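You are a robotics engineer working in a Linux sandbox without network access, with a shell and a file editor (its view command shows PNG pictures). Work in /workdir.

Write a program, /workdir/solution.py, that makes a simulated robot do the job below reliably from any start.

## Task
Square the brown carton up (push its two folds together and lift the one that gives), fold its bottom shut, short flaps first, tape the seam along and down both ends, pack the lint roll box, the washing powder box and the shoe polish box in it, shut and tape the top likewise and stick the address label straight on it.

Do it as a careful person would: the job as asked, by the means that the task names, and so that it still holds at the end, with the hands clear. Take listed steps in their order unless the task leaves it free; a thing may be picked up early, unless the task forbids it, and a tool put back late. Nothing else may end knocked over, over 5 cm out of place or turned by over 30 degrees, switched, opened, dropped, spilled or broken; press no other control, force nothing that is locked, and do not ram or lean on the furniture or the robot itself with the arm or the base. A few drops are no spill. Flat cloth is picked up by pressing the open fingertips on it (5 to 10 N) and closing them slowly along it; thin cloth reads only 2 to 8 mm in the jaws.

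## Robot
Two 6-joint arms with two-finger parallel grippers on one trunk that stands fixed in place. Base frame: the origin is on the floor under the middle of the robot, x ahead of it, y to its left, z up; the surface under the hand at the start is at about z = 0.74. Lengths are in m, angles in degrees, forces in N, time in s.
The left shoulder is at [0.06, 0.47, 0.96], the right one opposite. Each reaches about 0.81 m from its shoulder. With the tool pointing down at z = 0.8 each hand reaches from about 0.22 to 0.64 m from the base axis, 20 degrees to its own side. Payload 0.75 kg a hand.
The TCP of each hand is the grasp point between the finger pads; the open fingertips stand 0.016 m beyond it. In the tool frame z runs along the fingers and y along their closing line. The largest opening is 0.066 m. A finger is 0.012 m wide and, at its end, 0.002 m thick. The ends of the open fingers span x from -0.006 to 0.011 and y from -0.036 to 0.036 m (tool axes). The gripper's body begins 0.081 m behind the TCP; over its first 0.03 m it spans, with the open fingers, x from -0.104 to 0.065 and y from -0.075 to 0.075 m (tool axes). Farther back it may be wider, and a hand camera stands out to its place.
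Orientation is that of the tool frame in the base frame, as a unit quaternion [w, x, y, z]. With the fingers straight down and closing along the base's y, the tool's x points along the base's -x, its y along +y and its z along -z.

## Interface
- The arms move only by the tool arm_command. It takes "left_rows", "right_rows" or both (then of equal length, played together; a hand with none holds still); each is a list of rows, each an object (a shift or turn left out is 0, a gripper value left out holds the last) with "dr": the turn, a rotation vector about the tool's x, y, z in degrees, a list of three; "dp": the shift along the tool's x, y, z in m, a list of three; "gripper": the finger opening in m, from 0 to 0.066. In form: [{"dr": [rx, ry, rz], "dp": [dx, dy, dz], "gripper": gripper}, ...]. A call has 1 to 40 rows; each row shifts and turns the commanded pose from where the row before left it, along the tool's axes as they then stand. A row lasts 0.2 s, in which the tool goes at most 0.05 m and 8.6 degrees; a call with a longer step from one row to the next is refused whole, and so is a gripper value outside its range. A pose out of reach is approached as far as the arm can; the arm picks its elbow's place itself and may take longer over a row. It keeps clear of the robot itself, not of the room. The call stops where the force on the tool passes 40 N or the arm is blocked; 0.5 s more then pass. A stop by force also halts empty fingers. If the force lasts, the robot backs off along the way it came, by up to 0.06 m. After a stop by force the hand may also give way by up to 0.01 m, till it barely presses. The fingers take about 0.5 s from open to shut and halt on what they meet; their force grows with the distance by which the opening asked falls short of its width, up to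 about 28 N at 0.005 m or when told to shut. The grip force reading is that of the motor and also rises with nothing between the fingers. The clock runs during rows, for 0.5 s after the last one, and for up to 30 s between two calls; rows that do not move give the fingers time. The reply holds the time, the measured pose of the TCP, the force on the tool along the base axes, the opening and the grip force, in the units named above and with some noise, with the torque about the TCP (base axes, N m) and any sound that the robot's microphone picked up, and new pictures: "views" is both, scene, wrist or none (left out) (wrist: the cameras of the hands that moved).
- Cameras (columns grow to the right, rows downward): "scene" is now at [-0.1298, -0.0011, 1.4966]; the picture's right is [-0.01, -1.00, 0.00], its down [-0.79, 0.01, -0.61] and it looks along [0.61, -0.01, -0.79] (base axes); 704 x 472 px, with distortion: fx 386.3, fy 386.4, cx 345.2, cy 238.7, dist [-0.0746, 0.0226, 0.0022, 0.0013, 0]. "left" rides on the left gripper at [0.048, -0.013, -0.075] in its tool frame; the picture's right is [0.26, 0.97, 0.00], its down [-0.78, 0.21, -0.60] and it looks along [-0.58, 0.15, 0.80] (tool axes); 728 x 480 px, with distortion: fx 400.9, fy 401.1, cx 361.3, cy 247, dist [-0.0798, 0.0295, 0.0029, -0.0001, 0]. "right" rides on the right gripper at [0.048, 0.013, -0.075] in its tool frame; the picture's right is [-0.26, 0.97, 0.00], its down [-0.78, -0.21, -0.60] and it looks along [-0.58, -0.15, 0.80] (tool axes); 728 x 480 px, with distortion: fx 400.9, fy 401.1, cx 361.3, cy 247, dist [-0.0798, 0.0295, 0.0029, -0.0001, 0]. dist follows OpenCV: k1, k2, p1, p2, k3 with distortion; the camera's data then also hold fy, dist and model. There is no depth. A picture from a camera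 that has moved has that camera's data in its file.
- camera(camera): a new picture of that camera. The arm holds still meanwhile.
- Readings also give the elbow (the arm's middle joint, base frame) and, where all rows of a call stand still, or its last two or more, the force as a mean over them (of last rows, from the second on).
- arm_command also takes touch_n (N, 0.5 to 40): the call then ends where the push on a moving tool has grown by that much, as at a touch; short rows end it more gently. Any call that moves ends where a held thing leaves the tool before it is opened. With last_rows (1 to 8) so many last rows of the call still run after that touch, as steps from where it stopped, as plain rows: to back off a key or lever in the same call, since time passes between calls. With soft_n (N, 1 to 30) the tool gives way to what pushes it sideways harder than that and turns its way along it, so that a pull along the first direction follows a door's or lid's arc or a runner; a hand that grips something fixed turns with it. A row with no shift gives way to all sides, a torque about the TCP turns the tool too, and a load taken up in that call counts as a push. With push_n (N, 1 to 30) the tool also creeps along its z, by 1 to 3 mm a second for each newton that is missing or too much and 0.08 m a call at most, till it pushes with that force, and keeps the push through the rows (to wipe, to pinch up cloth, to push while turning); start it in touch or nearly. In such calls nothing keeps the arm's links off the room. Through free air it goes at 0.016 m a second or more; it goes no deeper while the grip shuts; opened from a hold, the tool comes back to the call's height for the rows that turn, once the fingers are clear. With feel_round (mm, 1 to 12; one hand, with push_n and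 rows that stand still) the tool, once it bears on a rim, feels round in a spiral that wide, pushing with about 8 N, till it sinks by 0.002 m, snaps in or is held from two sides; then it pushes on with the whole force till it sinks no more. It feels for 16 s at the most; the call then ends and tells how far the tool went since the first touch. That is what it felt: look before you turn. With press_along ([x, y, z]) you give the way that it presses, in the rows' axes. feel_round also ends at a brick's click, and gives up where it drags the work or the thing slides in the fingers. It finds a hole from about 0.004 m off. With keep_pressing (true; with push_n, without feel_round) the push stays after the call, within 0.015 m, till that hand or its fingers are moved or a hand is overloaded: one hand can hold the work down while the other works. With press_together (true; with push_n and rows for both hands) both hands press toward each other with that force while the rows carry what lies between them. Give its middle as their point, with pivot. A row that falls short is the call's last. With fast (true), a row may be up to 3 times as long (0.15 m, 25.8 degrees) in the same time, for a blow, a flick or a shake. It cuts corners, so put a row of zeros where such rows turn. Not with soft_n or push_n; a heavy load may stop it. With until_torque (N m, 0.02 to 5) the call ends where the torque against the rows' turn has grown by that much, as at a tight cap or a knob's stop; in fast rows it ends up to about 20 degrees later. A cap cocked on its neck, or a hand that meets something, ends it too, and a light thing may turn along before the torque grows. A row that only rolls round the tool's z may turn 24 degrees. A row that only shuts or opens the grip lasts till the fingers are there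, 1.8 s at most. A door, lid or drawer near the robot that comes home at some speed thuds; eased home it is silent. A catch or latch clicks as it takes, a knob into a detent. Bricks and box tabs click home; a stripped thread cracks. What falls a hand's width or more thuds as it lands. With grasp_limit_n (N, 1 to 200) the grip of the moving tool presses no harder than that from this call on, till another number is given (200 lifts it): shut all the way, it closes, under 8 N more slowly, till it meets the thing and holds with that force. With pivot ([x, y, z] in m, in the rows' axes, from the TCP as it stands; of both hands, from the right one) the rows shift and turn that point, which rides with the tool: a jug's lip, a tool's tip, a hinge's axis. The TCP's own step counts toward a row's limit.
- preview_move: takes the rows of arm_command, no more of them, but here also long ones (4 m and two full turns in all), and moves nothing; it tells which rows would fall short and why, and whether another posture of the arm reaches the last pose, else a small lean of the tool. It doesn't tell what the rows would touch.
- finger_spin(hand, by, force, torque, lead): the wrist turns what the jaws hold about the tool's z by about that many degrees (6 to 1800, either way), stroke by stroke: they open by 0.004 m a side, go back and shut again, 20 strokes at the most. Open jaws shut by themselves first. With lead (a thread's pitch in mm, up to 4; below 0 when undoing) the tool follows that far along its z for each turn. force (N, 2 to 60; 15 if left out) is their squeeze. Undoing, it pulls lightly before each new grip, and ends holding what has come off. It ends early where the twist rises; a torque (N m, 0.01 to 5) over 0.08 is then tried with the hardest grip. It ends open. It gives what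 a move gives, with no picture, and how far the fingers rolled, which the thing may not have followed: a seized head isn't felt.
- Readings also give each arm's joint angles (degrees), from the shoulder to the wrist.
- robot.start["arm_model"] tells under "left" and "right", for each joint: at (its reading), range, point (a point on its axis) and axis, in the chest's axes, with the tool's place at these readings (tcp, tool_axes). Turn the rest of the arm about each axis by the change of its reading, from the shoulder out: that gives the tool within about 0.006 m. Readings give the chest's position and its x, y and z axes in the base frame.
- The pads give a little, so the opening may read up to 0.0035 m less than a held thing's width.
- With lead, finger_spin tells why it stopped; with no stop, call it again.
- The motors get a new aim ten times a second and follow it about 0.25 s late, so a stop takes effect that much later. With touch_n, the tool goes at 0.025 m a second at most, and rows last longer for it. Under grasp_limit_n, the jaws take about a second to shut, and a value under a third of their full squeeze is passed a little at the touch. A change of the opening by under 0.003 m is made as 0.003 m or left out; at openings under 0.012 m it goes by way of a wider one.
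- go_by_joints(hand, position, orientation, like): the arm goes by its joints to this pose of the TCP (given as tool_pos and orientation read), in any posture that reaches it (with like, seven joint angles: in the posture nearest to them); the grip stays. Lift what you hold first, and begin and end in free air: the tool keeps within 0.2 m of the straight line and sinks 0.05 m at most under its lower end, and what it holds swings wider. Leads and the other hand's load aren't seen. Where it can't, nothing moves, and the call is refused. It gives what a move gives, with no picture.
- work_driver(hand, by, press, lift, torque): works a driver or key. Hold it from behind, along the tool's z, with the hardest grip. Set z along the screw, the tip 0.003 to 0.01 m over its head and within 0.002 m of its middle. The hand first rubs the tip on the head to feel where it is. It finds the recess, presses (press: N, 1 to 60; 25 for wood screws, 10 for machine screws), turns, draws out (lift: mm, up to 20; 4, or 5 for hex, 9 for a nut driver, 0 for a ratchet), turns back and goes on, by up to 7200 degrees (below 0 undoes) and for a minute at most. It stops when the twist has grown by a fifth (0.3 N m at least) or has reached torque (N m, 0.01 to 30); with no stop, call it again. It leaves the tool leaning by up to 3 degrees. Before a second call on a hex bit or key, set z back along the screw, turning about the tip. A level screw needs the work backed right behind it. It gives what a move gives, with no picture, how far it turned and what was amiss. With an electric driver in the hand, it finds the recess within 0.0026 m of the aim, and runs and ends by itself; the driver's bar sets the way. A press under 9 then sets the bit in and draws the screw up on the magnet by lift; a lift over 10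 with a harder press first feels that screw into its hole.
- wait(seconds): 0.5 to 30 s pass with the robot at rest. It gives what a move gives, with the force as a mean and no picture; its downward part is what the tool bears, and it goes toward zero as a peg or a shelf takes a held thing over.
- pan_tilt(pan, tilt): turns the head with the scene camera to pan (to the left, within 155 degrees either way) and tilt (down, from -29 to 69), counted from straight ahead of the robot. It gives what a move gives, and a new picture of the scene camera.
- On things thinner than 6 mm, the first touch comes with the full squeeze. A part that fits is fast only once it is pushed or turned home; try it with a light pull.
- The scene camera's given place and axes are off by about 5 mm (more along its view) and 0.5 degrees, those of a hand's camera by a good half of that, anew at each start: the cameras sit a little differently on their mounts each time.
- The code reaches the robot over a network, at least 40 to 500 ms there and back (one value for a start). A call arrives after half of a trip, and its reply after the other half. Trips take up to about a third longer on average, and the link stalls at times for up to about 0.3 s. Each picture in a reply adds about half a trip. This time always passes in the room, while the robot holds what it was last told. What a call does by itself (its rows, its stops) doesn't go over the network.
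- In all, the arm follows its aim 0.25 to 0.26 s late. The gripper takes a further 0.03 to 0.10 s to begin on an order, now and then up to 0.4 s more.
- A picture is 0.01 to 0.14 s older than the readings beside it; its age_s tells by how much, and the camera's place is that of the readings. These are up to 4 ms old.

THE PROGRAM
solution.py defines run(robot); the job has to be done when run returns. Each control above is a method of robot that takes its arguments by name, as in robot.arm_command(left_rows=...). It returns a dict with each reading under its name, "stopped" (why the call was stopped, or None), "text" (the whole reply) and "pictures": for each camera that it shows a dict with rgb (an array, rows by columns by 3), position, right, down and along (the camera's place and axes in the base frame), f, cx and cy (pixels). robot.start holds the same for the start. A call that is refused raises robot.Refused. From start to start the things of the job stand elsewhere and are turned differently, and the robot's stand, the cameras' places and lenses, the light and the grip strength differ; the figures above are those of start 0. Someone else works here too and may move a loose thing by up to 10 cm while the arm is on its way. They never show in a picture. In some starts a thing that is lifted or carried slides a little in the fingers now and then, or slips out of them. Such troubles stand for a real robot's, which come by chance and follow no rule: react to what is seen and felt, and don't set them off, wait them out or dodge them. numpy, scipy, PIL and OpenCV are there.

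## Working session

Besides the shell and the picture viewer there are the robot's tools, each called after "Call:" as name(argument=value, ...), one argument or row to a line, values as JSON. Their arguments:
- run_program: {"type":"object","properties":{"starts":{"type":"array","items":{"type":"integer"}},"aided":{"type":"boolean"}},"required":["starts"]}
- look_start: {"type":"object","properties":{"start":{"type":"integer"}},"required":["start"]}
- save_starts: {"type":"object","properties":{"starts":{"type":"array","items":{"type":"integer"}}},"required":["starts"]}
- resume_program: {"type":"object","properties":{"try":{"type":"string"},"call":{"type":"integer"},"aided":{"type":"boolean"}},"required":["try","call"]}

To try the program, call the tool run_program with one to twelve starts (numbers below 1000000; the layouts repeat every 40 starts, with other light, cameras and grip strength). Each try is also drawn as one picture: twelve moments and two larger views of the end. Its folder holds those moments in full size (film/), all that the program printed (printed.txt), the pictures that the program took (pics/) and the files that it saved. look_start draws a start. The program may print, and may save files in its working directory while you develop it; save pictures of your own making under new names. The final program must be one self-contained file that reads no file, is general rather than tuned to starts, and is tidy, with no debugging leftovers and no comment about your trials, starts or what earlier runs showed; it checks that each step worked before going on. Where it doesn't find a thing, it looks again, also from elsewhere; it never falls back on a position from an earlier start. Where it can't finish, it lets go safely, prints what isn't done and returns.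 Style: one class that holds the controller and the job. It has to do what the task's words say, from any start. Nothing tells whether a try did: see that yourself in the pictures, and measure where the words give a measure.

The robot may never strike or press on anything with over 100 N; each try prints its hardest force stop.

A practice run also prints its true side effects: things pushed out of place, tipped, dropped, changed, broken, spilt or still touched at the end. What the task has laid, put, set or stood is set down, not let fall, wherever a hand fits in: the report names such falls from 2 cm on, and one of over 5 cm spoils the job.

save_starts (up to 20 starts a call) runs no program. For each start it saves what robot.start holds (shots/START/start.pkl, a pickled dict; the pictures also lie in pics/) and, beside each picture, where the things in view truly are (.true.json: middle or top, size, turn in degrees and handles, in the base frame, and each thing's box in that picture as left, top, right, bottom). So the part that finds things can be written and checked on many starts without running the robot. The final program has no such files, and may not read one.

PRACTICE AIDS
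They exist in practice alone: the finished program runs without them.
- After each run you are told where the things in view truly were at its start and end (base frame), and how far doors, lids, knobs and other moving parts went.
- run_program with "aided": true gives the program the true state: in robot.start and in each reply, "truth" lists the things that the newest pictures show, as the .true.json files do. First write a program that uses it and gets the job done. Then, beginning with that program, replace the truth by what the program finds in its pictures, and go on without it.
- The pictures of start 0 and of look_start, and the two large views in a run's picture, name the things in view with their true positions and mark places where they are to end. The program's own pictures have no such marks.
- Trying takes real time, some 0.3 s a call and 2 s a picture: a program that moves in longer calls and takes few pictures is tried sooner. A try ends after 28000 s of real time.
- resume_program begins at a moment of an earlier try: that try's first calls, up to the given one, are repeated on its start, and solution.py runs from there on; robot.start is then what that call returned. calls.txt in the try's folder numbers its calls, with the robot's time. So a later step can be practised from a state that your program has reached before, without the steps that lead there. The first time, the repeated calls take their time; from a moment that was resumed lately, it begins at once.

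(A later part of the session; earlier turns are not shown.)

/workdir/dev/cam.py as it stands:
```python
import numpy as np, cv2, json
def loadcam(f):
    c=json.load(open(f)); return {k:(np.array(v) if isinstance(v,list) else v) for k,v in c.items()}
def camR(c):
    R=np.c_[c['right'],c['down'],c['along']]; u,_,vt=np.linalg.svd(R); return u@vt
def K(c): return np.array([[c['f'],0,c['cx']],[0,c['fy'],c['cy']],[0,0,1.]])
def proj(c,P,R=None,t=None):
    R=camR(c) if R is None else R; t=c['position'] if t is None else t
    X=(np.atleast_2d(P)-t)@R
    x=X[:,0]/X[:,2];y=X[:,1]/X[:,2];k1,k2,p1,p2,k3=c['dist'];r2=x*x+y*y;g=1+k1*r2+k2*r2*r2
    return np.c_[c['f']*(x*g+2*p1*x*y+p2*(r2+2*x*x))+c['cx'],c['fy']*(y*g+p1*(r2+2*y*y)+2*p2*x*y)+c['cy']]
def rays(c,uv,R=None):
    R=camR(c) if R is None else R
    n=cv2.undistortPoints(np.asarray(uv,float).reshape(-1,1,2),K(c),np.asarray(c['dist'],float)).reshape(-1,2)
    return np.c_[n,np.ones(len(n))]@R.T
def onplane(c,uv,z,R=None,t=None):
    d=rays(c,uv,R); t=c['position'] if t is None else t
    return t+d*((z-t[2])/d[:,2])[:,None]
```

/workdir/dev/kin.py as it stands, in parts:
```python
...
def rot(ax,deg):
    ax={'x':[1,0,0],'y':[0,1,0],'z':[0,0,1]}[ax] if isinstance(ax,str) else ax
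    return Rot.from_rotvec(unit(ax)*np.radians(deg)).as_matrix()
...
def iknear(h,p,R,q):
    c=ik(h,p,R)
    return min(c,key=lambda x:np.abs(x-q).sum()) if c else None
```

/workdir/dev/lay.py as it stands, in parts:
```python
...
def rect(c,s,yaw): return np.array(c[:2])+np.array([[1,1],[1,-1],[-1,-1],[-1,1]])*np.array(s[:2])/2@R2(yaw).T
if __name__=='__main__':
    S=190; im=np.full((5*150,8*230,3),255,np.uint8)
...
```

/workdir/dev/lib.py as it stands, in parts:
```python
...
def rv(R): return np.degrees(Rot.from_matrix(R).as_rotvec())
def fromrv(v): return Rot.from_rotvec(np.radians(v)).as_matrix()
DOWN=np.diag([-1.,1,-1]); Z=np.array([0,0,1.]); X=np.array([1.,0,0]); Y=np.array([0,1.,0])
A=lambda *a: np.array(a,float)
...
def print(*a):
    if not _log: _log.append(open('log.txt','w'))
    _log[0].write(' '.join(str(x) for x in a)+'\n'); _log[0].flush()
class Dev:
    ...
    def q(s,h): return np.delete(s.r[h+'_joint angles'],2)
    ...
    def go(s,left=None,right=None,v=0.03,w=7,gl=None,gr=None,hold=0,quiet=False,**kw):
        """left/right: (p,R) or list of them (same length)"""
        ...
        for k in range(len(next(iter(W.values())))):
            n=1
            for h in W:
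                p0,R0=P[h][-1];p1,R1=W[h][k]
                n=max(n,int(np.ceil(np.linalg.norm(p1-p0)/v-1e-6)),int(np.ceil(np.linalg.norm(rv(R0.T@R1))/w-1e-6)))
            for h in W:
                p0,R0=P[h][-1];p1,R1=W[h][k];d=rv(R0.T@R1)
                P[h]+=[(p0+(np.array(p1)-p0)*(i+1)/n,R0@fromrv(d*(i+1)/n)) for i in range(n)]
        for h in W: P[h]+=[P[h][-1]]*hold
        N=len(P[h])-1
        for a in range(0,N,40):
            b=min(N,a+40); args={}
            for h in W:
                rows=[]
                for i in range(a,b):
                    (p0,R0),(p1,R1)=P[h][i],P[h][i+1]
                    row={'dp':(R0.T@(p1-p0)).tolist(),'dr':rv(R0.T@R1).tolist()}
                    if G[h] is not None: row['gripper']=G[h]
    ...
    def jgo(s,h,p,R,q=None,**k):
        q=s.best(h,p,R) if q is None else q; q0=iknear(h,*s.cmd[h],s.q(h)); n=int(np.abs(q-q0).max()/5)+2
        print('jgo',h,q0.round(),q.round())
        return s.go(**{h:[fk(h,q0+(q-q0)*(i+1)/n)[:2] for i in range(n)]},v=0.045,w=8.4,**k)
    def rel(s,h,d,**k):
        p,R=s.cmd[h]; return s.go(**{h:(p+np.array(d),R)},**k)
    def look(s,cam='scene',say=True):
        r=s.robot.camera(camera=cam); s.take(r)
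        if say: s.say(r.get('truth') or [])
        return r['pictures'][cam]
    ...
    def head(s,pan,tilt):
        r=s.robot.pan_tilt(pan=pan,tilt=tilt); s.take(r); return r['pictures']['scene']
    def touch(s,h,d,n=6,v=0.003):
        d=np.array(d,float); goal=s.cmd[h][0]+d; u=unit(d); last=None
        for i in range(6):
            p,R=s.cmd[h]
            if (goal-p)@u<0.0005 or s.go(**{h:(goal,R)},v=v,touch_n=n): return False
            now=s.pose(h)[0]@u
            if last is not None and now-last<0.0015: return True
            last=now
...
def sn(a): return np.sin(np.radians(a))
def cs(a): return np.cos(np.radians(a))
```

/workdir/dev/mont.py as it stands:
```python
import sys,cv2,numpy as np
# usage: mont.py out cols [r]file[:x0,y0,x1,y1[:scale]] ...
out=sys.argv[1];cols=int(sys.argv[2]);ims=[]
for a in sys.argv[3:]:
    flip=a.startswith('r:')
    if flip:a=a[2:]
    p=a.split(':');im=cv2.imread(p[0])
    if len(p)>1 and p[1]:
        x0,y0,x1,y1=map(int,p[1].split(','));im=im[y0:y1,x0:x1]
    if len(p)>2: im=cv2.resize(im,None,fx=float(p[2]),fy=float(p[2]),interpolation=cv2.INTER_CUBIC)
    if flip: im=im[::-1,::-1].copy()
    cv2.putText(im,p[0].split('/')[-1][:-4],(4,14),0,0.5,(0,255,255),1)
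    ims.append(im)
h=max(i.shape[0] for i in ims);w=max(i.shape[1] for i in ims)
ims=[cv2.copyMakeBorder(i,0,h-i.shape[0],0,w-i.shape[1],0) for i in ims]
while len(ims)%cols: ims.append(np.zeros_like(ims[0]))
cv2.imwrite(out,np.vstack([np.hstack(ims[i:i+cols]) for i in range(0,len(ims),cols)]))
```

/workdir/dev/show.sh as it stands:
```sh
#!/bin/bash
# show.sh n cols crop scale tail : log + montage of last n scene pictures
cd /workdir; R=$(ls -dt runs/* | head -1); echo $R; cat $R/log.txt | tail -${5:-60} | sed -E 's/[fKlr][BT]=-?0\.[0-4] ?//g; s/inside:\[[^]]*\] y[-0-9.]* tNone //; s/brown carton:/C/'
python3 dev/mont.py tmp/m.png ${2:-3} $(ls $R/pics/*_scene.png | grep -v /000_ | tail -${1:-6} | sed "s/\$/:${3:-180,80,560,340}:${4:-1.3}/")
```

```bash
cd /workdir; R=$(ls -dt runs/* | head -1); cat $R/log.txt | grep -v ' T '; ls $R/pics | grep png; python3 dev/mont.py tmp/m.png 3 $(ls $R/pics/*_right.png | tail -5 | sed 's/^/r:/; s/$/:0,0,728,480:0.85/') $(ls $R/pics/*_scene.png | tail -1 | sed 's/$/:0,0,704,472:0.87/')
```

```text
{'name': 'red tape gun', 'centre': [0.444, -0.403, 0.769], 'size': [0.307, 0.125, 0.058], 'yaw': 5.0, 'tilt': 0, 'foot_top_z': [0.74, 0.798], 'handles': [[0.352, -0.428, 0.769]]}
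#2 l [0.3507 0.4003 1.0468] lag [-0.7 -0.3  3.2] [ 0.2 -0.7 -0.3] F [6.0, -1.4, 2.5] w 0.0659 q [ 13 -11 104   0  87  14]
#2 r [ 0.4674 -0.4173  0.9281] lag [ 4.1 -0.2  0.9] [-0.6 -0.5  0.2] F [-4.8, -0.6, -0.1] w 0.0659 q [ 7 14 97  1 69  2]
#4 r [ 0.5162 -0.4119  0.8684] lag [ 5.2 -1.3  0.6] [-0.7 -0.6 -0. ] F [-5.1, -0.8, 1.6] w 0.0659 q [ 7 28 88  1 65  2]
#6 r [ 0.3532 -0.4281  0.866 ] lag [-1.2  0.1  3. ] [-0.7 -0.6  0.1] F [4.7, 0.1, -1.1] w 0.0659 q [  8   2 128   1  51   2]
#8 r [ 0.3545 -0.4242  0.7708] lag [-2.5 -3.8 -1.8] [-0.8  0.5  0.3] F [1.5, -0.1, 2.8] w 0.0659 q [  8  17 133   2  30   2]
#10 r [ 0.3542 -0.4236  0.7704] lag [-2.2 -4.4 -1.4] [-0.8  0.5  0.1] F [0.4, 0.0, 2.1] w 0.0221 q [  8  17 133   2  30   2]
#12 r [ 0.347  -0.4263  0.9094] lag [ 5.  -1.7  9.6] [-0.5 -1.9  0.2] F [0.5, 1.0, -6.8] w 0.0218 q [  8  -4 125   1  61   3]
{'name': 'red tape gun', 'centre': [0.424, -0.402, 0.852], 'size': [0.307, 0.125, 0.058], 'yaw': 5.0, 'tilt': 36, 'foot_top_z': [0.735, 0.97], 'handles': [[0.349, -0.425, 0.907]]} [0.6, 0.45, -6.73]
jgo right [  8.  -5. 124.   0.  61.   3.] [ 65.  -3. 122.  38. -34. 147.]
#14 r [ 0.3282 -0.0502  1.1073] lag [ 1.8  0.2 12.7] [ 1.5 -1.2 -0.3] F [0.2, -0.9, -4.1] w 0.0218 q [ 65  -3 122  38 -34 148]
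{'name': 'red tape gun', 'centre': [0.393, -0.026, 1.023], 'size': [0.307, 0.125, 0.058], 'yaw': 49.0, 'tilt': 125, 'foot_top_z': [0.878, 1.168], 'handles': [[0.345, -0.055, 1.1]]}
000_left.png
000_right.png
000_scene.png
001_scene.png
003_right.png
005_right.png
008_right.png
010_right.png
012_right.png
015_scene.png
018_scene.png
```

View /workdir/tmp/m.png

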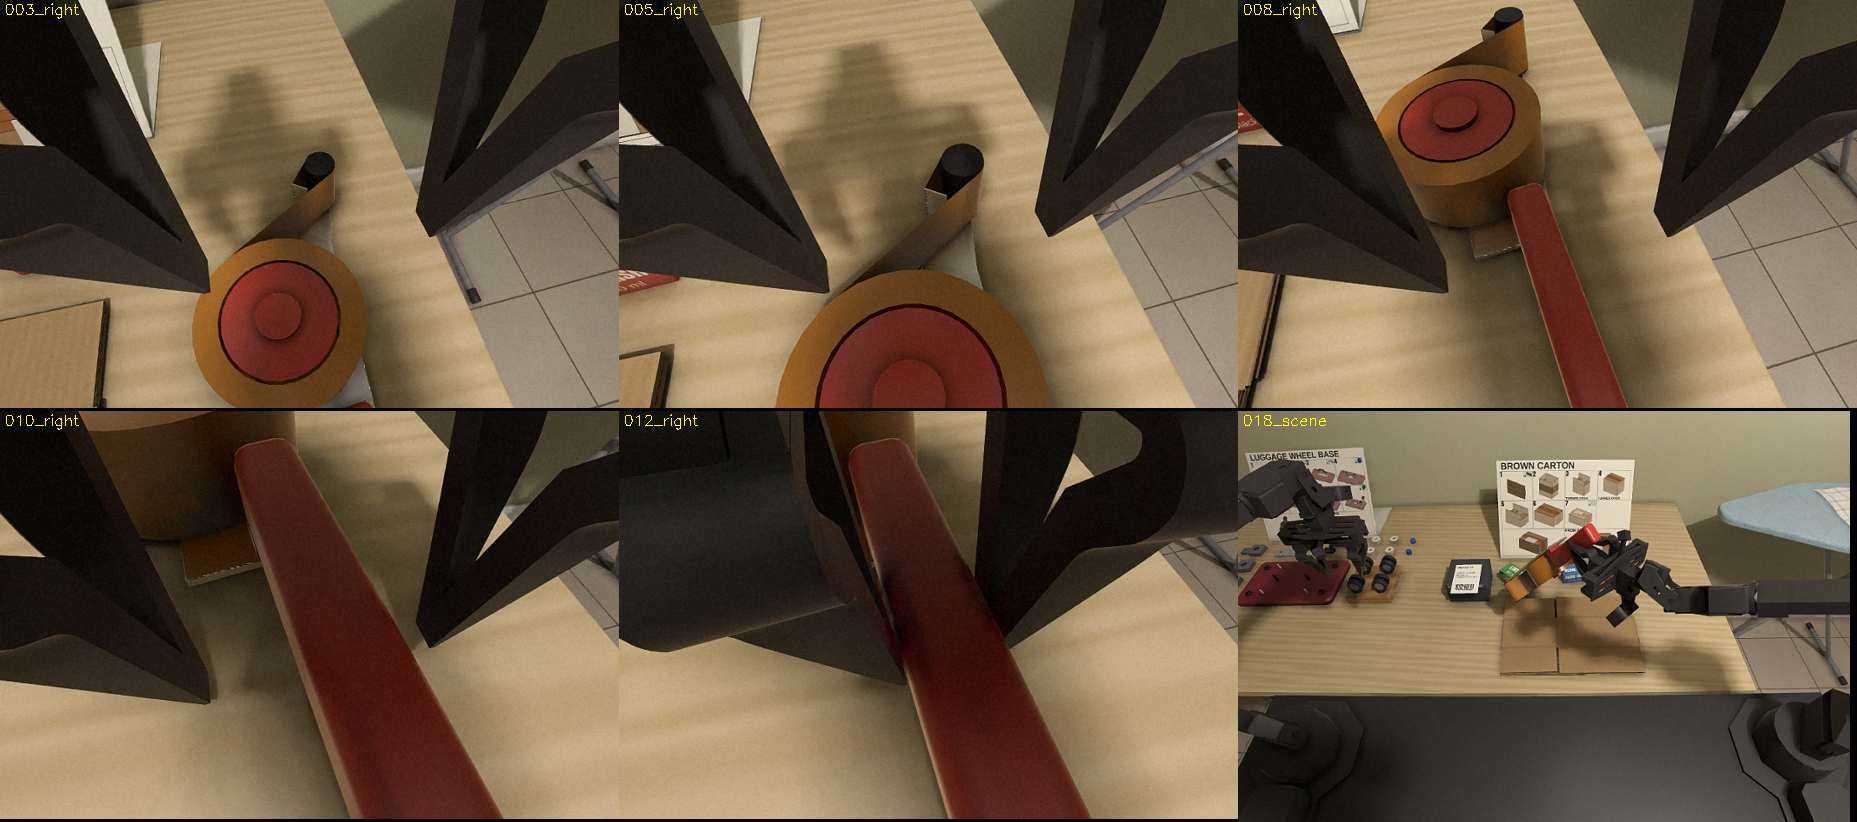

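```bash
cd /workdir; cat > solution.py <<'E'
import sys; sys.path.insert(0,'/workdir/dev')
from lib import *
def run(robot):
    d=Dev(robot,('023_start0',7))
    for tilt,xx,zz in ((0,0.04,0.021),(0,0.04,0.029),(22,0.035,0.021),(22,0.0,0.021)):
        d.look('right',False)
        g=d.truth['red tape gun']; M=rot('z',g['yaw']); Hd=np.array(g['handles'][0])
        R=M@rot('y',-tilt)@DOWN; p=Hd+M@A(xx,-0.003,0); p[2]=0.74+zz
        d.go(right=(p-R[:,2]*0.06,R),gr=0.05,quiet=True)
        d.go(right=(p,R),v=0.015)
        d.go(gr=0.0,hold=3,quiet=True)
        for h in (0.05,0.05):
            d.rel('right',[0,0,h],hold=3,v=0.015,quiet=True); d.look('right',False); g=d.truth['red tape gun']; print(tilt,xx,zz,'->',g['tilt'],g['foot_top_z'],d.r.get('right_mean force'),d.r['right_moment'],d.r['right_width'],d.r['right_finger_force'])
        d.look(say=False)
        d.rel('right',[0,0,-0.1],v=0.015,quiet=True); d.go(gr=0.05,hold=2,quiet=True); d.rel('right',[0,0,0.07],quiet=True)
E
```

```text
(no output)
```

Call:
resume_program(
  try="023_start0",
  call=7,
  aided=true,
)

```text
start 0: the program ran to its end; ended at 63 s after 48 calls; force stops 0; side effects: none; picture: runs/024_start0/film.png
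truly, at the start (base frame, m): brown carton middle [0.405, 0.005, 0.742], turned -90.0 degrees; lint roll box middle [0.595, 0.079, 0.763], turned 138.0 degrees; brown carton inside top [0.36, 0.005, 0.818], turned -90.0 degrees; washing powder box middle [0.629, -0.098, 0.76], turned 10.0 degrees; shoe polish box middle [0.6, -0.205, 0.758], turned -177.0 degrees; address label middle [0.55, 0.22, 0.815], turned -90.0 degrees; brown carton back bottom flap middle [0.316, -0.145, 0.751], turned to 0.0 degrees (shut 90.0, open 0.0); brown carton back wall middle [0.405, -0.145, 0.751], turned to 178.0 degrees (shut 90.0, open 0.0); brown carton left bottom flap middle [0.32, 0.04, 0.748], turned to 0.0 degrees (shut 90.0, open 0.0); brown carton front bottom flap middle [0.316, 0.005, 0.742], turned to 0.0 degrees (shut 90.0, open 0.0); brown carton back top flap middle [0.494, -0.145, 0.751], turned to 0.0 degrees (shut 90.0, open 0.0); brown carton left wall middle [0.405, 0.04, 0.748], turned to 2.0 degrees (shut 90.0, open 0.0); brown carton left top flap middle [0.49, 0.04, 0.748], turned to 0.0 degrees (shut 90.0, open 0.0); brown carton front top flap middle [0.494, 0.005, 0.742], turned to 0.0 degrees (shut 90.0, open 0.0); label feeder middle [0.576, 0.22, 0.777], turned -90.0 degrees; red tape gun middle [0.444, -0.403, 0.769], turned 5.0 degrees
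truly, at the end (base frame, m): brown carton middle [0.405, 0.005, 0.742], turned -90.0 degrees; lint roll box middle [0.595, 0.079, 0.763], turned 138.0 degrees; brown carton inside top [0.36, 0.005, 0.818], turned -90.0 degrees; washing powder box middle [0.629, -0.098, 0.76], turned 10.0 degrees; shoe polish box middle [0.6, -0.205, 0.758], turned -177.0 degrees; address label middle [0.55, 0.22, 0.815], turned -90.0 degrees; red tape gun middle [0.452, -0.436, 0.769], turned -12.0 degrees; brown carton back bottom flap middle [0.316, -0.145, 0.751], turned to 0.0 degrees (shut 90.0, open 0.0); brown carton back wall middle [0.405, -0.145, 0.751], turned to 178.0 degrees (shut 90.0, open 0.0); brown carton back top flap middle [0.494, -0.145, 0.751], turned to 0.0 degrees (shut 90.0, open 0.0); twin castor middle [0.555, 0.482, 0.784], turned -90.0 degrees; twin castor middle [0.555, 0.558, 0.784], turned -90.0 degrees; twin castor middle [0.635, 0.482, 0.784], turned -90.0 degrees; label feeder middle [0.576, 0.22, 0.777], turned -90.0 degrees; castor block middle [0.595, 0.53, 0.753], turned -90.0 degrees; twin castor middle [0.635, 0.558, 0.784], turned -90.0 degrees
truly, parts that move: brown carton back bottom flap turns from 90 (shut) to 0 (open) degrees: 0 at the start, 0 to 0 on the way, 0 at the end; brown carton back wall turns from 90 (shut) to 0 (open) degrees: 178 at the start, 178 to 178 on the way, 178 at the end; brown carton left bottom flap turns from 90 (shut) to 0 (open) degrees: 0 at the start, 0 to 0 on the way, 0 at the end; brown carton front bottom flap turns from 90 (shut) to 0 (open) degrees: 0 at the start, 0 to 0 on the way, 0 at the end; brown carton back top flap turns from 90 (shut) to 0 (open) degrees: 0 at the start, 0 to 0 on the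 way, 0 at the end; brown carton left wall turns from 90 (shut) to 0 (open) degrees: 2 at the start, 2 to 2 on the way, 2 at the end; brown carton left top flap turns from 90 (shut) to 0 (open) degrees: 0 at the start, 0 to 0 on the way, 0 at the end; brown carton front top flap turns from 90 (shut) to 0 (open) degrees: 0 at the start, 0 to 0 on the way, 0 at the end
```

```bash
cd /workdir; dev/show.sh 4 4 400,100,640,330 1.6 70
```

```text
runs/024_start0
#10 r [ 0.3947 -0.4236  0.7637] lag [-2.6 -3.9 -2.7] [-0.8  0.3  0.1] F [1.2, 0.4, 2.6] w 0.0499 q [  7  23 124   1  33   1]
0 0.04 0.021 -> 11 [0.738, 0.859] [1.29, 0.22, -7.83] [-0.12, -0.04, -0.02] 0.0218 26.3
0 0.04 0.021 -> 26 [0.736, 0.929] [0.39, 0.42, -7.93] [-0.1, -0.01, -0.02] 0.0218 26.8
#22 r [ 0.3938 -0.4239  0.7715] lag [-2.7 -3.7 -2.5] [-0.8  0.3  0.1] F [1.3, -0.1, 1.3] w 0.0498 q [  7  21 124   1  34   4]
0 0.04 0.029 -> 11 [0.738, 0.856] [0.12, -0.04, -8.88] [-0.12, 0.04, 0.03] 0.0218 27.8
0 0.04 0.029 -> 24 [0.741, 0.925] [0.49, 0.33, -8.45] [-0.03, 0.12, -0.04] 0.0218 28.3
#34 r [ 0.3846 -0.4216  0.7618] lag [-0.7 -6.  -0.8] [-1.  -0.1  0.7] F [-1.3, -0.3, 1.4] w 0.0498 q [  11   18  141 -101    4  113]
22 0.035 0.021 -> 11 [0.738, 0.856] [0.4, -0.3, -7.95] [-0.02, 0.01, 0.13] 0.0216 27.8
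22 0.035 0.021 -> 18 [0.761, 0.915] [0.62, 0.37, -8.88] [-0.05, 0.17, 0.06] 0.0216 28.2
#46 r [ 0.3511 -0.4244  0.7606] lag [ 0.6 -7.6  0.4] [-1.  -0.5  1.3] F [-3.0, -0.3, 2.3] w 0.0498 q [  13   15  148 -116    7  136]
22 0.0 0.021 -> 10 [0.739, 0.85] [1.28, -0.29, -6.02] [-0.03, 0.0, 0.14] 0.0216 27.7
22 0.0 0.021 -> 23 [0.737, 0.91] [0.72, -0.01, -7.58] [-0.04, 0.08, 0.07] 0.0216 27.7
```

```bash
cd /workdir; cat > dev/topview.py <<'E'
import sys; sys.path.insert(0,'/workdir/dev')
from cam import *
def top(f,z,c0,yaw,ext,res,R=None,t=None):
    c=loadcam(f.replace('.png','.json')); im=cv2.imread(f)
    a=np.radians(yaw); ex=np.array([np.cos(a),np.sin(a),0]); ey=np.array([-np.sin(a),np.cos(a),0])
    xs=np.arange(ext[1],ext[0],-res); ys=np.arange(ext[3],ext[2],-res)
    P=np.array([c0[0],c0[1],z])+xs[:,None,None]*ex+ys[None,:,None]*ey
    uv=proj(c,P.reshape(-1,3),R,t).reshape(len(xs),len(ys),2).astype(np.float32)
    o=cv2.remap(im,uv[...,0],uv[...,1],cv2.INTER_CUBIC)
    for v in np.arange(-.3,.3,.02):
        r=int(round((ext[1]-v)/res)); cc=int(round((ext[3]-v)/res))
        cv2.line(o,(0,r),(12,r),(255,255,0)); cv2.putText(o,'%d'%round(v*1000),(14,r+4),0,.35,(255,255,0))
        cv2.line(o,(cc,0),(cc,12),(255,255,0)); cv2.putText(o,'%d'%round(v*1000),(cc-8,24),0,.35,(255,255,0))
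    return o
if __name__=='__main__':
    o=[top(f'/workdir/runs/023_start0/pics/{n}_right.png',0.796,(0.444,-0.403),5,(-.17,.18,-.09,.09),.0004) for n in ('003','005','008')]
    cv2.imwrite('/workdir/tmp/m.png',np.hstack(o))
E
python3 dev/topview.py
```

```text
(no output)
```

View /workdir/tmp/m.png

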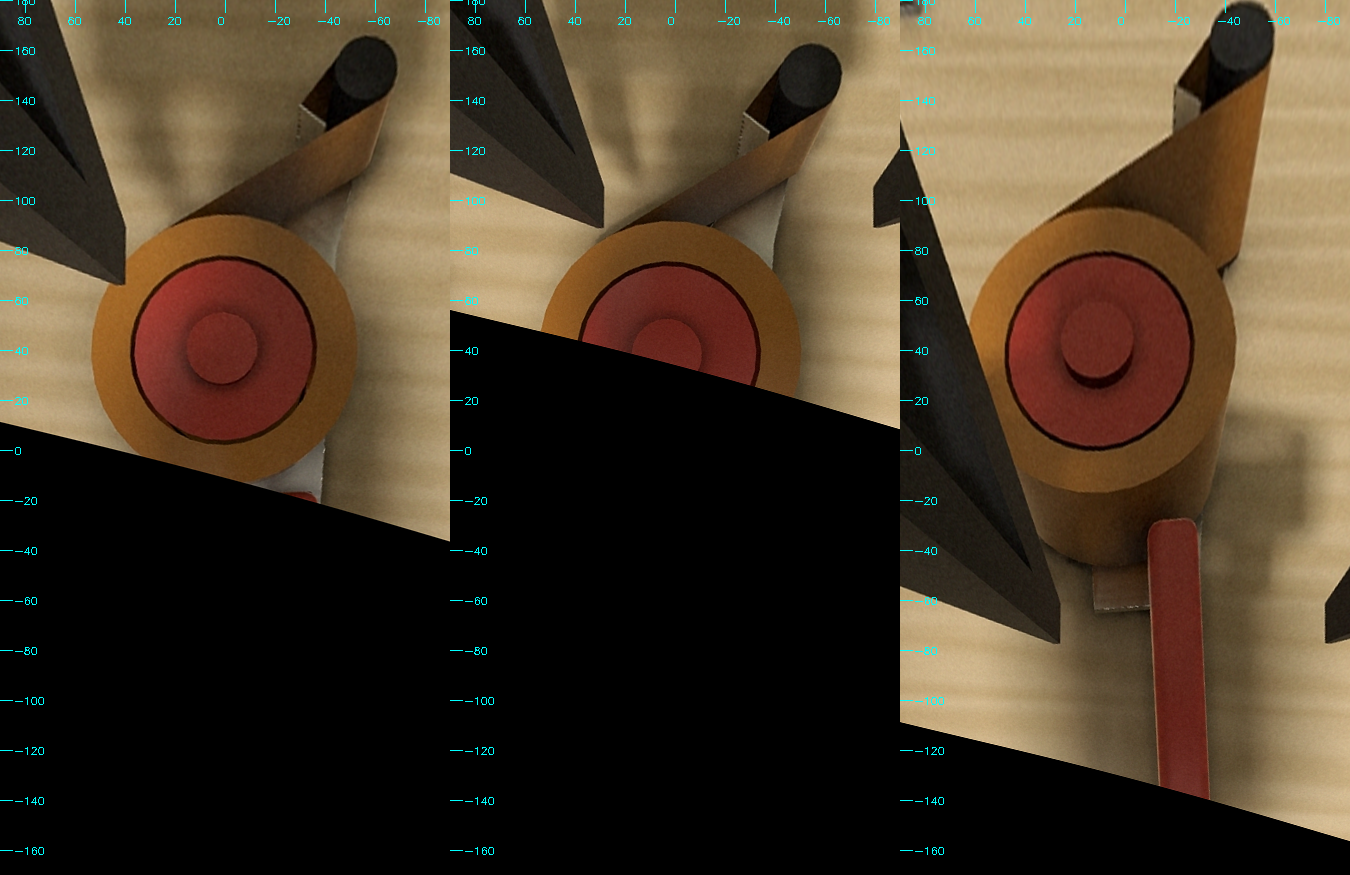

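```bash
cd /workdir; cat >> dev/lib.py <<'E'
ROLLER=A(0.1415,-0.0505,0); GRIP=A(-0.059,-0.017,-0.005)
def gunR(az,beta):
    u=A(cs(az),sn(az),0); Y0=np.cross(u,Z)
    return np.c_[-cs(beta)*Z-sn(beta)*Y0,-sn(beta)*Z+cs(beta)*Y0,-u]
def gunpose(p,az,beta,g=40,pt=ROLLER):
    G=gunR(az,beta); return np.array(p)+G@(GRIP-pt),G@rot('y',-g)@DOWN
E
cat > solution.py <<'E'
import sys; sys.path.insert(0,'/workdir/dev')
from lib import *
def run(robot):
    d=Dev(robot,('023_start0',7))
    g=d.truth['red tape gun']; M=rot('z',g['yaw']); C=np.array(g['centre'])
    R=M@rot('y',-28)@DOWN; p=C+M@(GRIP+A(0,-0.003,-0.002))
    d.jgo('right',p-R[:,2]*0.07,R,gr=0.05,quiet=True)
    d.go(right=(p,R),v=0.015)
    d.go(gr=0.0,hold=3,quiet=True)
    d.rel('right',[0,0,0.2],v=0.015); d.look('right',False); print(d.truth['red tape gun'])
    P=A(0.45,-0.48,0.80)
    d.jgo('right',*gunpose(P,0,-10)); d.head(-30,48); print(d.truth['red tape gun'])
    d.touch('right',[0,0,-0.07],n=6); d.look(say=False); print(d.truth['red tape gun'])
    d.rel('right',[0,0,-0.002],hold=2)
    for i in range(3):
        d.rel('right',[0,0.04,0],v=0.008,hold=2); d.look(say=False); print(d.truth['red tape gun'],[k for k in d.truth if 'tape' in k])
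    d.rel('right',[0,0.03,0.03],v=0.008,hold=2); d.look(say=False); print(d.truth['red tape gun'])
E
```

```text
(no output)
```

Call:
resume_program(
  try="023_start0",
  call=7,
  aided=true,
)

```text
start 0: the program ran to its end; ended at 41 s after 18 calls; force stops 0; side effects: none; picture: runs/025_start0/film.png
truly, at the start (base frame, m): brown carton middle [0.405, 0.005, 0.742], turned -90.0 degrees; lint roll box middle [0.595, 0.079, 0.763], turned 138.0 degrees; brown carton inside top [0.36, 0.005, 0.818], turned -90.0 degrees; washing powder box middle [0.629, -0.098, 0.76], turned 10.0 degrees; shoe polish box middle [0.6, -0.205, 0.758], turned -177.0 degrees; address label middle [0.55, 0.22, 0.815], turned -90.0 degrees; brown carton back bottom flap middle [0.316, -0.145, 0.751], turned to 0.0 degrees (shut 90.0, open 0.0); brown carton back wall middle [0.405, -0.145, 0.751], turned to 178.0 degrees (shut 90.0, open 0.0); brown carton left bottom flap middle [0.32, 0.04, 0.748], turned to 0.0 degrees (shut 90.0, open 0.0); brown carton front bottom flap middle [0.316, 0.005, 0.742], turned to 0.0 degrees (shut 90.0, open 0.0); brown carton back top flap middle [0.494, -0.145, 0.751], turned to 0.0 degrees (shut 90.0, open 0.0); brown carton left wall middle [0.405, 0.04, 0.748], turned to 2.0 degrees (shut 90.0, open 0.0); brown carton left top flap middle [0.49, 0.04, 0.748], turned to 0.0 degrees (shut 90.0, open 0.0); brown carton front top flap middle [0.494, 0.005, 0.742], turned to 0.0 degrees (shut 90.0, open 0.0); label feeder middle [0.576, 0.22, 0.777], turned -90.0 degrees; red tape gun middle [0.444, -0.403, 0.769], turned 5.0 degrees
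truly, at the end (base frame, m): brown carton middle [0.405, 0.005, 0.742], turned -90.0 degrees; lint roll box middle [0.595, 0.079, 0.763], turned 138.0 degrees; brown carton inside top [0.36, 0.005, 0.818], turned -90.0 degrees; washing powder box middle [0.629, -0.098, 0.76], turned 10.0 degrees; shoe polish box middle [0.6, -0.205, 0.758], turned -177.0 degrees; address label middle [0.55, 0.22, 0.815], turned -90.0 degrees; red tape gun middle [0.444, -0.403, 0.769], turned 5.0 degrees; brown carton right top flap middle [0.49, -0.18, 0.744], turned to -0.0 degrees (shut 90.0, open 0.0); brown carton back top flap middle [0.494, -0.145, 0.751], turned to 0.0 degrees (shut 90.0, open 0.0); brown carton back wall middle [0.405, -0.145, 0.751], turned to 178.0 degrees (shut 90.0, open 0.0); brown carton back bottom flap middle [0.316, -0.145, 0.751], turned to 0.0 degrees (shut 90.0, open 0.0); twin castor middle [0.555, 0.482, 0.784], turned -90.0 degrees; twin castor middle [0.555, 0.558, 0.784], turned -90.0 degrees; twin castor middle [0.635, 0.482, 0.784], turned -90.0 degrees; label feeder middle [0.576, 0.22, 0.777], turned -90.0 degrees; castor block middle [0.595, 0.53, 0.753], turned -90.0 degrees
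truly, parts that move: brown carton back bottom flap turns from 90 (shut) to 0 (open) degrees: 0 at the start, 0 to 0 on the way, 0 at the end; brown carton back wall turns from 90 (shut) to 0 (open) degrees: 178 at the start, 178 to 178 on the way, 178 at the end; brown carton left bottom flap turns from 90 (shut) to 0 (open) degrees: 0 at the start, 0 to 0 on the way, 0 at the end; brown carton front bottom flap turns from 90 (shut) to 0 (open) degrees: 0 at the start, 0 to 0 on the way, 0 at the end; brown carton back top flap turns from 90 (shut) to 0 (open) degrees: 0 at the start, 0 to 0 on the way, 0 at the end; brown carton left wall turns from 90 (shut) to 0 (open) degrees: 2 at the start, 2 to 2 on the way, 2 at the end; brown carton left top flap turns from 90 (shut) to 0 (open) degrees: 0 at the start, 0 to 0 on the way, 0 at the end; brown carton front top flap turns from 90 (shut) to 0 (open) degrees: 0 at the start, 0 to 0 on the way, 0 at the end
```

```bash
cd /workdir; dev/show.sh 6 3 200,60,560,340 1.4 70 | sed "s/'name': 'red tape gun', //; s/'size': [^]]*], //"
```

```text
runs/025_start0
jgo right [  8.   1. 129.   0.  51.   3.] [  9.  -1. 151. -46.   2.  50.]
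#9 r [ 0.3552 -0.4266  0.8221] lag [0. 0. 0.] [0. 0. 0.] F [-1.5, 1.2, 1.7] w 0.0499 q [  9   0 151 -42   2  46]
     ["right hand out of reach, approached as far as the arm can: row 1 (row 1: the arm can't take that pose from this posture; short by 0.01 m and 0.0 degrees)"]
#11 r [ 0.3539 -0.4267  1.0125] lag [1.3 0.1 9.6] [ 0.3 -0.9 -0.2] F [1.1, 0.6, -2.5] w 0.0 q [  9 -28 130  -2  51   5]
{'centre': [0.444, -0.403, 0.769], 'yaw': 5.0, 'tilt': 0, 'foot_top_z': [0.74, 0.798], 'handles': [[0.352, -0.428, 0.769]]}
jgo right [  9. -29. 129.  -1.  52.   5.] [   3.  -16.  133.  -35.   16. -152.]
#13 r [ 0.4552 -0.4778  1.0042] lag [-0.2 -0.4 -0.9] [-0.5  0.4  0.1] F [0.6, -0.1, 1.9] w 0.0 q [   3  -16  133  -35   15 -151]
{'centre': [0.444, -0.403, 0.769], 'yaw': 5.0, 'tilt': 0, 'foot_top_z': [0.74, 0.798], 'handles': [[0.352, -0.428, 0.769]]}
#15 r [ 0.4549 -0.4774  0.9363] lag [ 0.1 -0.8 -3. ] [-0.3  0.3 -0.2] F [0.8, -1.4, 1.4] w 0.0 q [   3   -7  140 -111    9  -74]
{'centre': [0.444, -0.403, 0.769], 'yaw': 5.0, 'tilt': 0, 'foot_top_z': [0.74, 0.798], 'handles': [[0.352, -0.428, 0.769]]}
#17 r [ 0.4556 -0.4773  0.9346] lag [-0.6 -0.9 -3.3] [-0.1  0.4 -0.3] F [0.9, -0.8, 1.7] w 0.0 q [   3   -7  140 -113   10  -72]
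#18 r [ 0.4508 -0.4386  0.929 ] lag [4.2 0.4 2.3] [ 0.1 -0.1 -0.1] F [-3.4, -1.6, -0.1] w 0.0 q [  13   -6  140 -100   16  -79]
{'centre': [0.444, -0.403, 0.769], 'yaw': 5.0, 'tilt': 0, 'foot_top_z': [0.74, 0.798], 'handles': [[0.352, -0.428, 0.769]]} ['red tape gun']
#20 r [ 0.4512 -0.3992  0.9285] lag [3.8 1.  2.8] [ 0.1 -0.4 -0.2] F [-2.6, -2.8, -0.2] w 0.0 q [ 21  -4 138 -91  22 -83]
{'centre': [0.444, -0.403, 0.769], 'yaw': 5.0, 'tilt': 0, 'foot_top_z': [0.74, 0.798], 'handles': [[0.352, -0.428, 0.769]]} ['red tape gun']
#22 r [ 0.4522 -0.36    0.9288] lag [2.8 1.8 2.5] [ 0.3 -0.2 -0.1] F [-2.1, -2.9, -0.3] w 0.0 q [ 29  -1 134 -85  28 -84]
{'centre': [0.444, -0.403, 0.769], 'yaw': 5.0, 'tilt': 0, 'foot_top_z': [0.74, 0.798], 'handles': [[0.352, -0.428, 0.769]]} ['red tape gun']
#24 r [ 0.4525 -0.33    0.9506] lag [ 2.5  1.8 10.7] [ 0.8 -1.1 -0. ] F [0.5, -0.6, -3.7] w 0.0 q [ 34  -1 128 -71  33 -95]
{'centre': [0.444, -0.403, 0.769], 'yaw': 5.0, 'tilt': 0, 'foot_top_z': [0.74, 0.798], 'handles': [[0.352, -0.428, 0.769]]}
```

View /workdir/tmp/m.png

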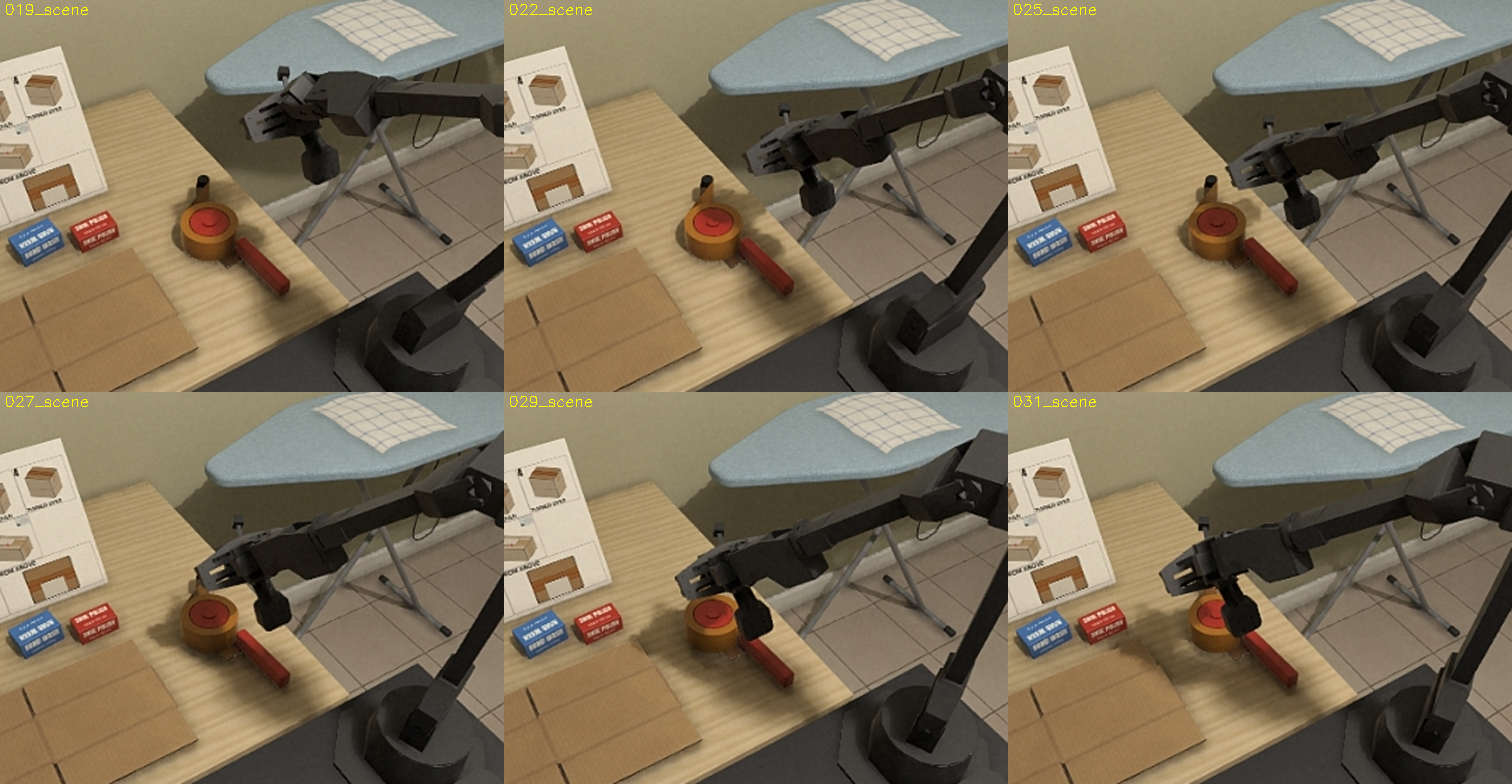

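```bash
cd /workdir; python3 - <<'E'
s=open('dev/lib.py').read()
s=s.replace("""        for h in W: P[h]+=[P[h][-1]]*hold
""","""        Q={h:iknear(h,*s.cmd[h],s.q(h)) for h in W}; i=1
        while i<len(P[h]):
            Qn={g:iknear(g,*P[g][i],Q[g]) if Q[g] is not None else None for g in W}
            big=max([np.abs(Qn[g]-Q[g]).max() for g in W if Qn[g] is not None]+[0])
            if big>10 and max(np.linalg.norm(P[g][i][0]-P[g][i-1][0])+np.linalg.norm(P[g][i][1]-P[g][i-1][1])*.1 for g in W)>3e-4:
                for g in W:
                    (p0,R0),(p1,R1)=P[g][i-1],P[g][i]; P[g].insert(i,((p0+p1)/2,R0@fromrv(rv(R0.T@R1)/2)))
            else: Q=Qn; i+=1
        for h in W: P[h]+=[P[h][-1]]*hold
""")
open('dev/lib.py','w').write(s)
s=open('solution.py').read()
s=s.replace("rot('y',-28)","rot('y',-12)").replace("print(d.truth['red tape gun'],[k for k in d.truth if 'tape' in k])","print(d.truth['red tape gun'])")
open('solution.py','w').write(s)
E
```

```text
(no output)
```

Call:
resume_program(
  try="023_start0",
  call=7,
  aided=true,
)

```text
start 0: the program ran to its end; ended at 41 s after 19 calls; force stops 0; side effects: post gun is still touched; picture: runs/026_start0/film.png
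truly, at the start (base frame, m): brown carton middle [0.405, 0.005, 0.742], turned -90.0 degrees; lint roll box middle [0.595, 0.079, 0.763], turned 138.0 degrees; brown carton inside top [0.36, 0.005, 0.818], turned -90.0 degrees; washing powder box middle [0.629, -0.098, 0.76], turned 10.0 degrees; shoe polish box middle [0.6, -0.205, 0.758], turned -177.0 degrees; address label middle [0.55, 0.22, 0.815], turned -90.0 degrees; brown carton back bottom flap middle [0.316, -0.145, 0.751], turned to 0.0 degrees (shut 90.0, open 0.0); brown carton back wall middle [0.405, -0.145, 0.751], turned to 178.0 degrees (shut 90.0, open 0.0); brown carton left bottom flap middle [0.32, 0.04, 0.748], turned to 0.0 degrees (shut 90.0, open 0.0); brown carton front bottom flap middle [0.316, 0.005, 0.742], turned to 0.0 degrees (shut 90.0, open 0.0); brown carton back top flap middle [0.494, -0.145, 0.751], turned to 0.0 degrees (shut 90.0, open 0.0); brown carton left wall middle [0.405, 0.04, 0.748], turned to 2.0 degrees (shut 90.0, open 0.0); brown carton left top flap middle [0.49, 0.04, 0.748], turned to 0.0 degrees (shut 90.0, open 0.0); brown carton front top flap middle [0.494, 0.005, 0.742], turned to 0.0 degrees (shut 90.0, open 0.0); label feeder middle [0.576, 0.22, 0.777], turned -90.0 degrees; red tape gun middle [0.444, -0.403, 0.769], turned 5.0 degrees
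truly, at the end (base frame, m): brown carton middle [0.405, 0.005, 0.742], turned -90.0 degrees; lint roll box middle [0.595, 0.079, 0.763], turned 138.0 degrees; brown carton inside top [0.36, 0.005, 0.818], turned -90.0 degrees; washing powder box middle [0.629, -0.098, 0.76], turned 10.0 degrees; shoe polish box middle [0.6, -0.205, 0.758], turned -177.0 degrees; address label middle [0.55, 0.22, 0.815], turned -90.0 degrees; red tape gun middle [0.436, -0.366, 0.919], turned -147.0 degrees; brown carton back top flap middle [0.494, -0.145, 0.751], turned to 0.0 degrees (shut 90.0, open 0.0); brown carton back wall middle [0.405, -0.145, 0.751], turned to 178.0 degrees (shut 90.0, open 0.0); brown carton right bottom flap middle [0.32, -0.18, 0.744], turned to -0.0 degrees (shut 90.0, open 0.0); brown carton back bottom flap middle [0.316, -0.145, 0.751], turned to 0.0 degrees (shut 90.0, open 0.0); twin castor middle [0.555, 0.482, 0.784], turned -90.0 degrees; twin castor middle [0.555, 0.558, 0.784], turned -90.0 degrees; twin castor middle [0.635, 0.482, 0.784], turned -90.0 degrees; label feeder middle [0.576, 0.22, 0.777], turned -90.0 degrees; castor block middle [0.595, 0.53, 0.753], turned -90.0 degrees
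truly, parts that move: brown carton back bottom flap turns from 90 (shut) to 0 (open) degrees: 0 at the start, 0 to 0 on the way, 0 at the end; brown carton back wall turns from 90 (shut) to 0 (open) degrees: 178 at the start, 178 to 178 on the way, 178 at the end; brown carton left bottom flap turns from 90 (shut) to 0 (open) degrees: 0 at the start, 0 to 0 on the way, 0 at the end; brown carton front bottom flap turns from 90 (shut) to 0 (open) degrees: 0 at the start, 0 to 0 on the way, 0 at the end; brown carton back top flap turns from 90 (shut) to 0 (open) degrees: 0 at the start, 0 to 0 on the way, 0 at the end; brown carton left wall turns from 90 (shut) to 0 (open) degrees: 2 at the start, 2 to 2 on the way, 2 at the end; brown carton left top flap turns from 90 (shut) to 0 (open) degrees: 0 at the start, 0 to 0 on the way, 0 at the end; brown carton front top flap turns from 90 (shut) to 0 (open) degrees: 0 at the start, 0 to 0 on the way, 0 at the end
```

```bash
cd /workdir; dev/show.sh 6 3 200,60,560,340 1.4 70 | sed "s/'name': 'red tape gun', //; s/'size': [^]]*], //"
```

```text
runs/026_start0
jgo right [  8.   1. 129.   0.  51.   3.] [  8.   4. 136.  -1.  28.   4.]
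#9 r [ 0.384  -0.4244  0.763 ] lag [ 3.  -3.7 -1. ] [-0.5 -0.6  0.2] F [-3.1, -0.2, 2.8] w 0.0499 q [  8  18 135   0  16   4]
#11 r [ 0.3823 -0.4263  0.9492] lag [ 4.7 -1.8 12.8] [-0.6 -2.1 -0.2] F [1.1, -0.1, -8.3] w 0.0216 q [  8  -8 122   0  57   2]
{'centre': [0.44, -0.404, 0.928], 'yaw': 5.0, 'tilt': 28, 'foot_top_z': [0.829, 1.028], 'handles': [[0.359, -0.428, 0.97]]}
jgo right [  8. -10. 121.  -1.  57.   3.] [   3.  -16.  133.  -35.   16. -152.]
#13 r [ 0.455  -0.4766  0.9925] lag [ 0.  -1.6 10.8] [-1.8 -1.6  0.9] F [5.7, -0.9, -3.8] w 0.0216 q [   3  -15  133  -32   16 -152]
{'centre': [0.438, -0.509, 0.929], 'yaw': -144.0, 'tilt': 82, 'foot_top_z': [0.767, 1.091], 'handles': [[0.453, -0.483, 1.02]]}
#15 r [ 0.4549 -0.4768  0.9597] lag [ 0.1 -1.4  0. ] [-1.9  0.1  1. ] F [0.8, -0.3, 3.6] w 0.0216 q [   3  -11  138  -71    9 -113]
     ['stopped in row 18 (right hand)']
#16 r [ 0.4562 -0.4764  0.9587] lag [-1.2 -1.8  0. ] [-1.4  0.3  0.3] F [1.2, -0.9, 2.0] w 0.0216 q [   3  -11  138  -73    8 -111]
     ['stopped in row 5 (right hand)']
{'centre': [0.443, -0.514, 0.899], 'yaw': -139.0, 'tilt': 83, 'foot_top_z': [0.737, 1.061], 'handles': [[0.456, -0.487, 0.989]]}
#18 r [ 0.4557 -0.4763  0.9589] lag [-0.7 -1.9 -2.2] [-1.5  0.2  0.2] F [-0.1, 0.0, 0.4] w 0.0216 q [   3  -11  138  -71    8 -114]
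#19 r [ 0.4533 -0.4387  0.9585] lag [ 1.7  0.5 -1.8] [-1.2  0.1  0.4] F [-2.2, -2.7, 2.3] w 0.0216 q [  12  -10  137  -75   16 -104]
{'centre': [0.44, -0.476, 0.899], 'yaw': -140.0, 'tilt': 83, 'foot_top_z': [0.737, 1.061], 'handles': [[0.454, -0.449, 0.989]]}
#21 r [ 0.4538 -0.3989  0.9588] lag [ 1.2  0.7 -2.1] [-1.   0.1  0.3] F [-2.5, -2.9, 2.3] w 0.0216 q [ 21  -8 135 -75  23 -99]
{'centre': [0.441, -0.436, 0.899], 'yaw': -141.0, 'tilt': 83, 'foot_top_z': [0.737, 1.062], 'handles': [[0.455, -0.409, 0.989]]}
#23 r [ 0.4537 -0.3595  0.9589] lag [ 1.3  1.3 -2.2] [-0.8 -0.1  0.4] F [-3.3, -3.4, 0.0] w 0.0216 q [ 29  -5 131 -73  29 -96]
{'centre': [0.44, -0.397, 0.899], 'yaw': -142.0, 'tilt': 82, 'foot_top_z': [0.736, 1.062], 'handles': [[0.455, -0.369, 0.989]]}
#25 r [ 0.4521 -0.3291  0.9801] lag [2.9 0.9 6.6] [-0.8 -1.1  0.7] F [-1.8, -2.1, -6.6] w 0.0216 q [  34   -5  126  -62   36 -104]
{'centre': [0.436, -0.366, 0.919], 'yaw': -147.0, 'tilt': 80, 'foot_top_z': [0.757, 1.082], 'handles': [[0.454, -0.338, 1.009]]}
```

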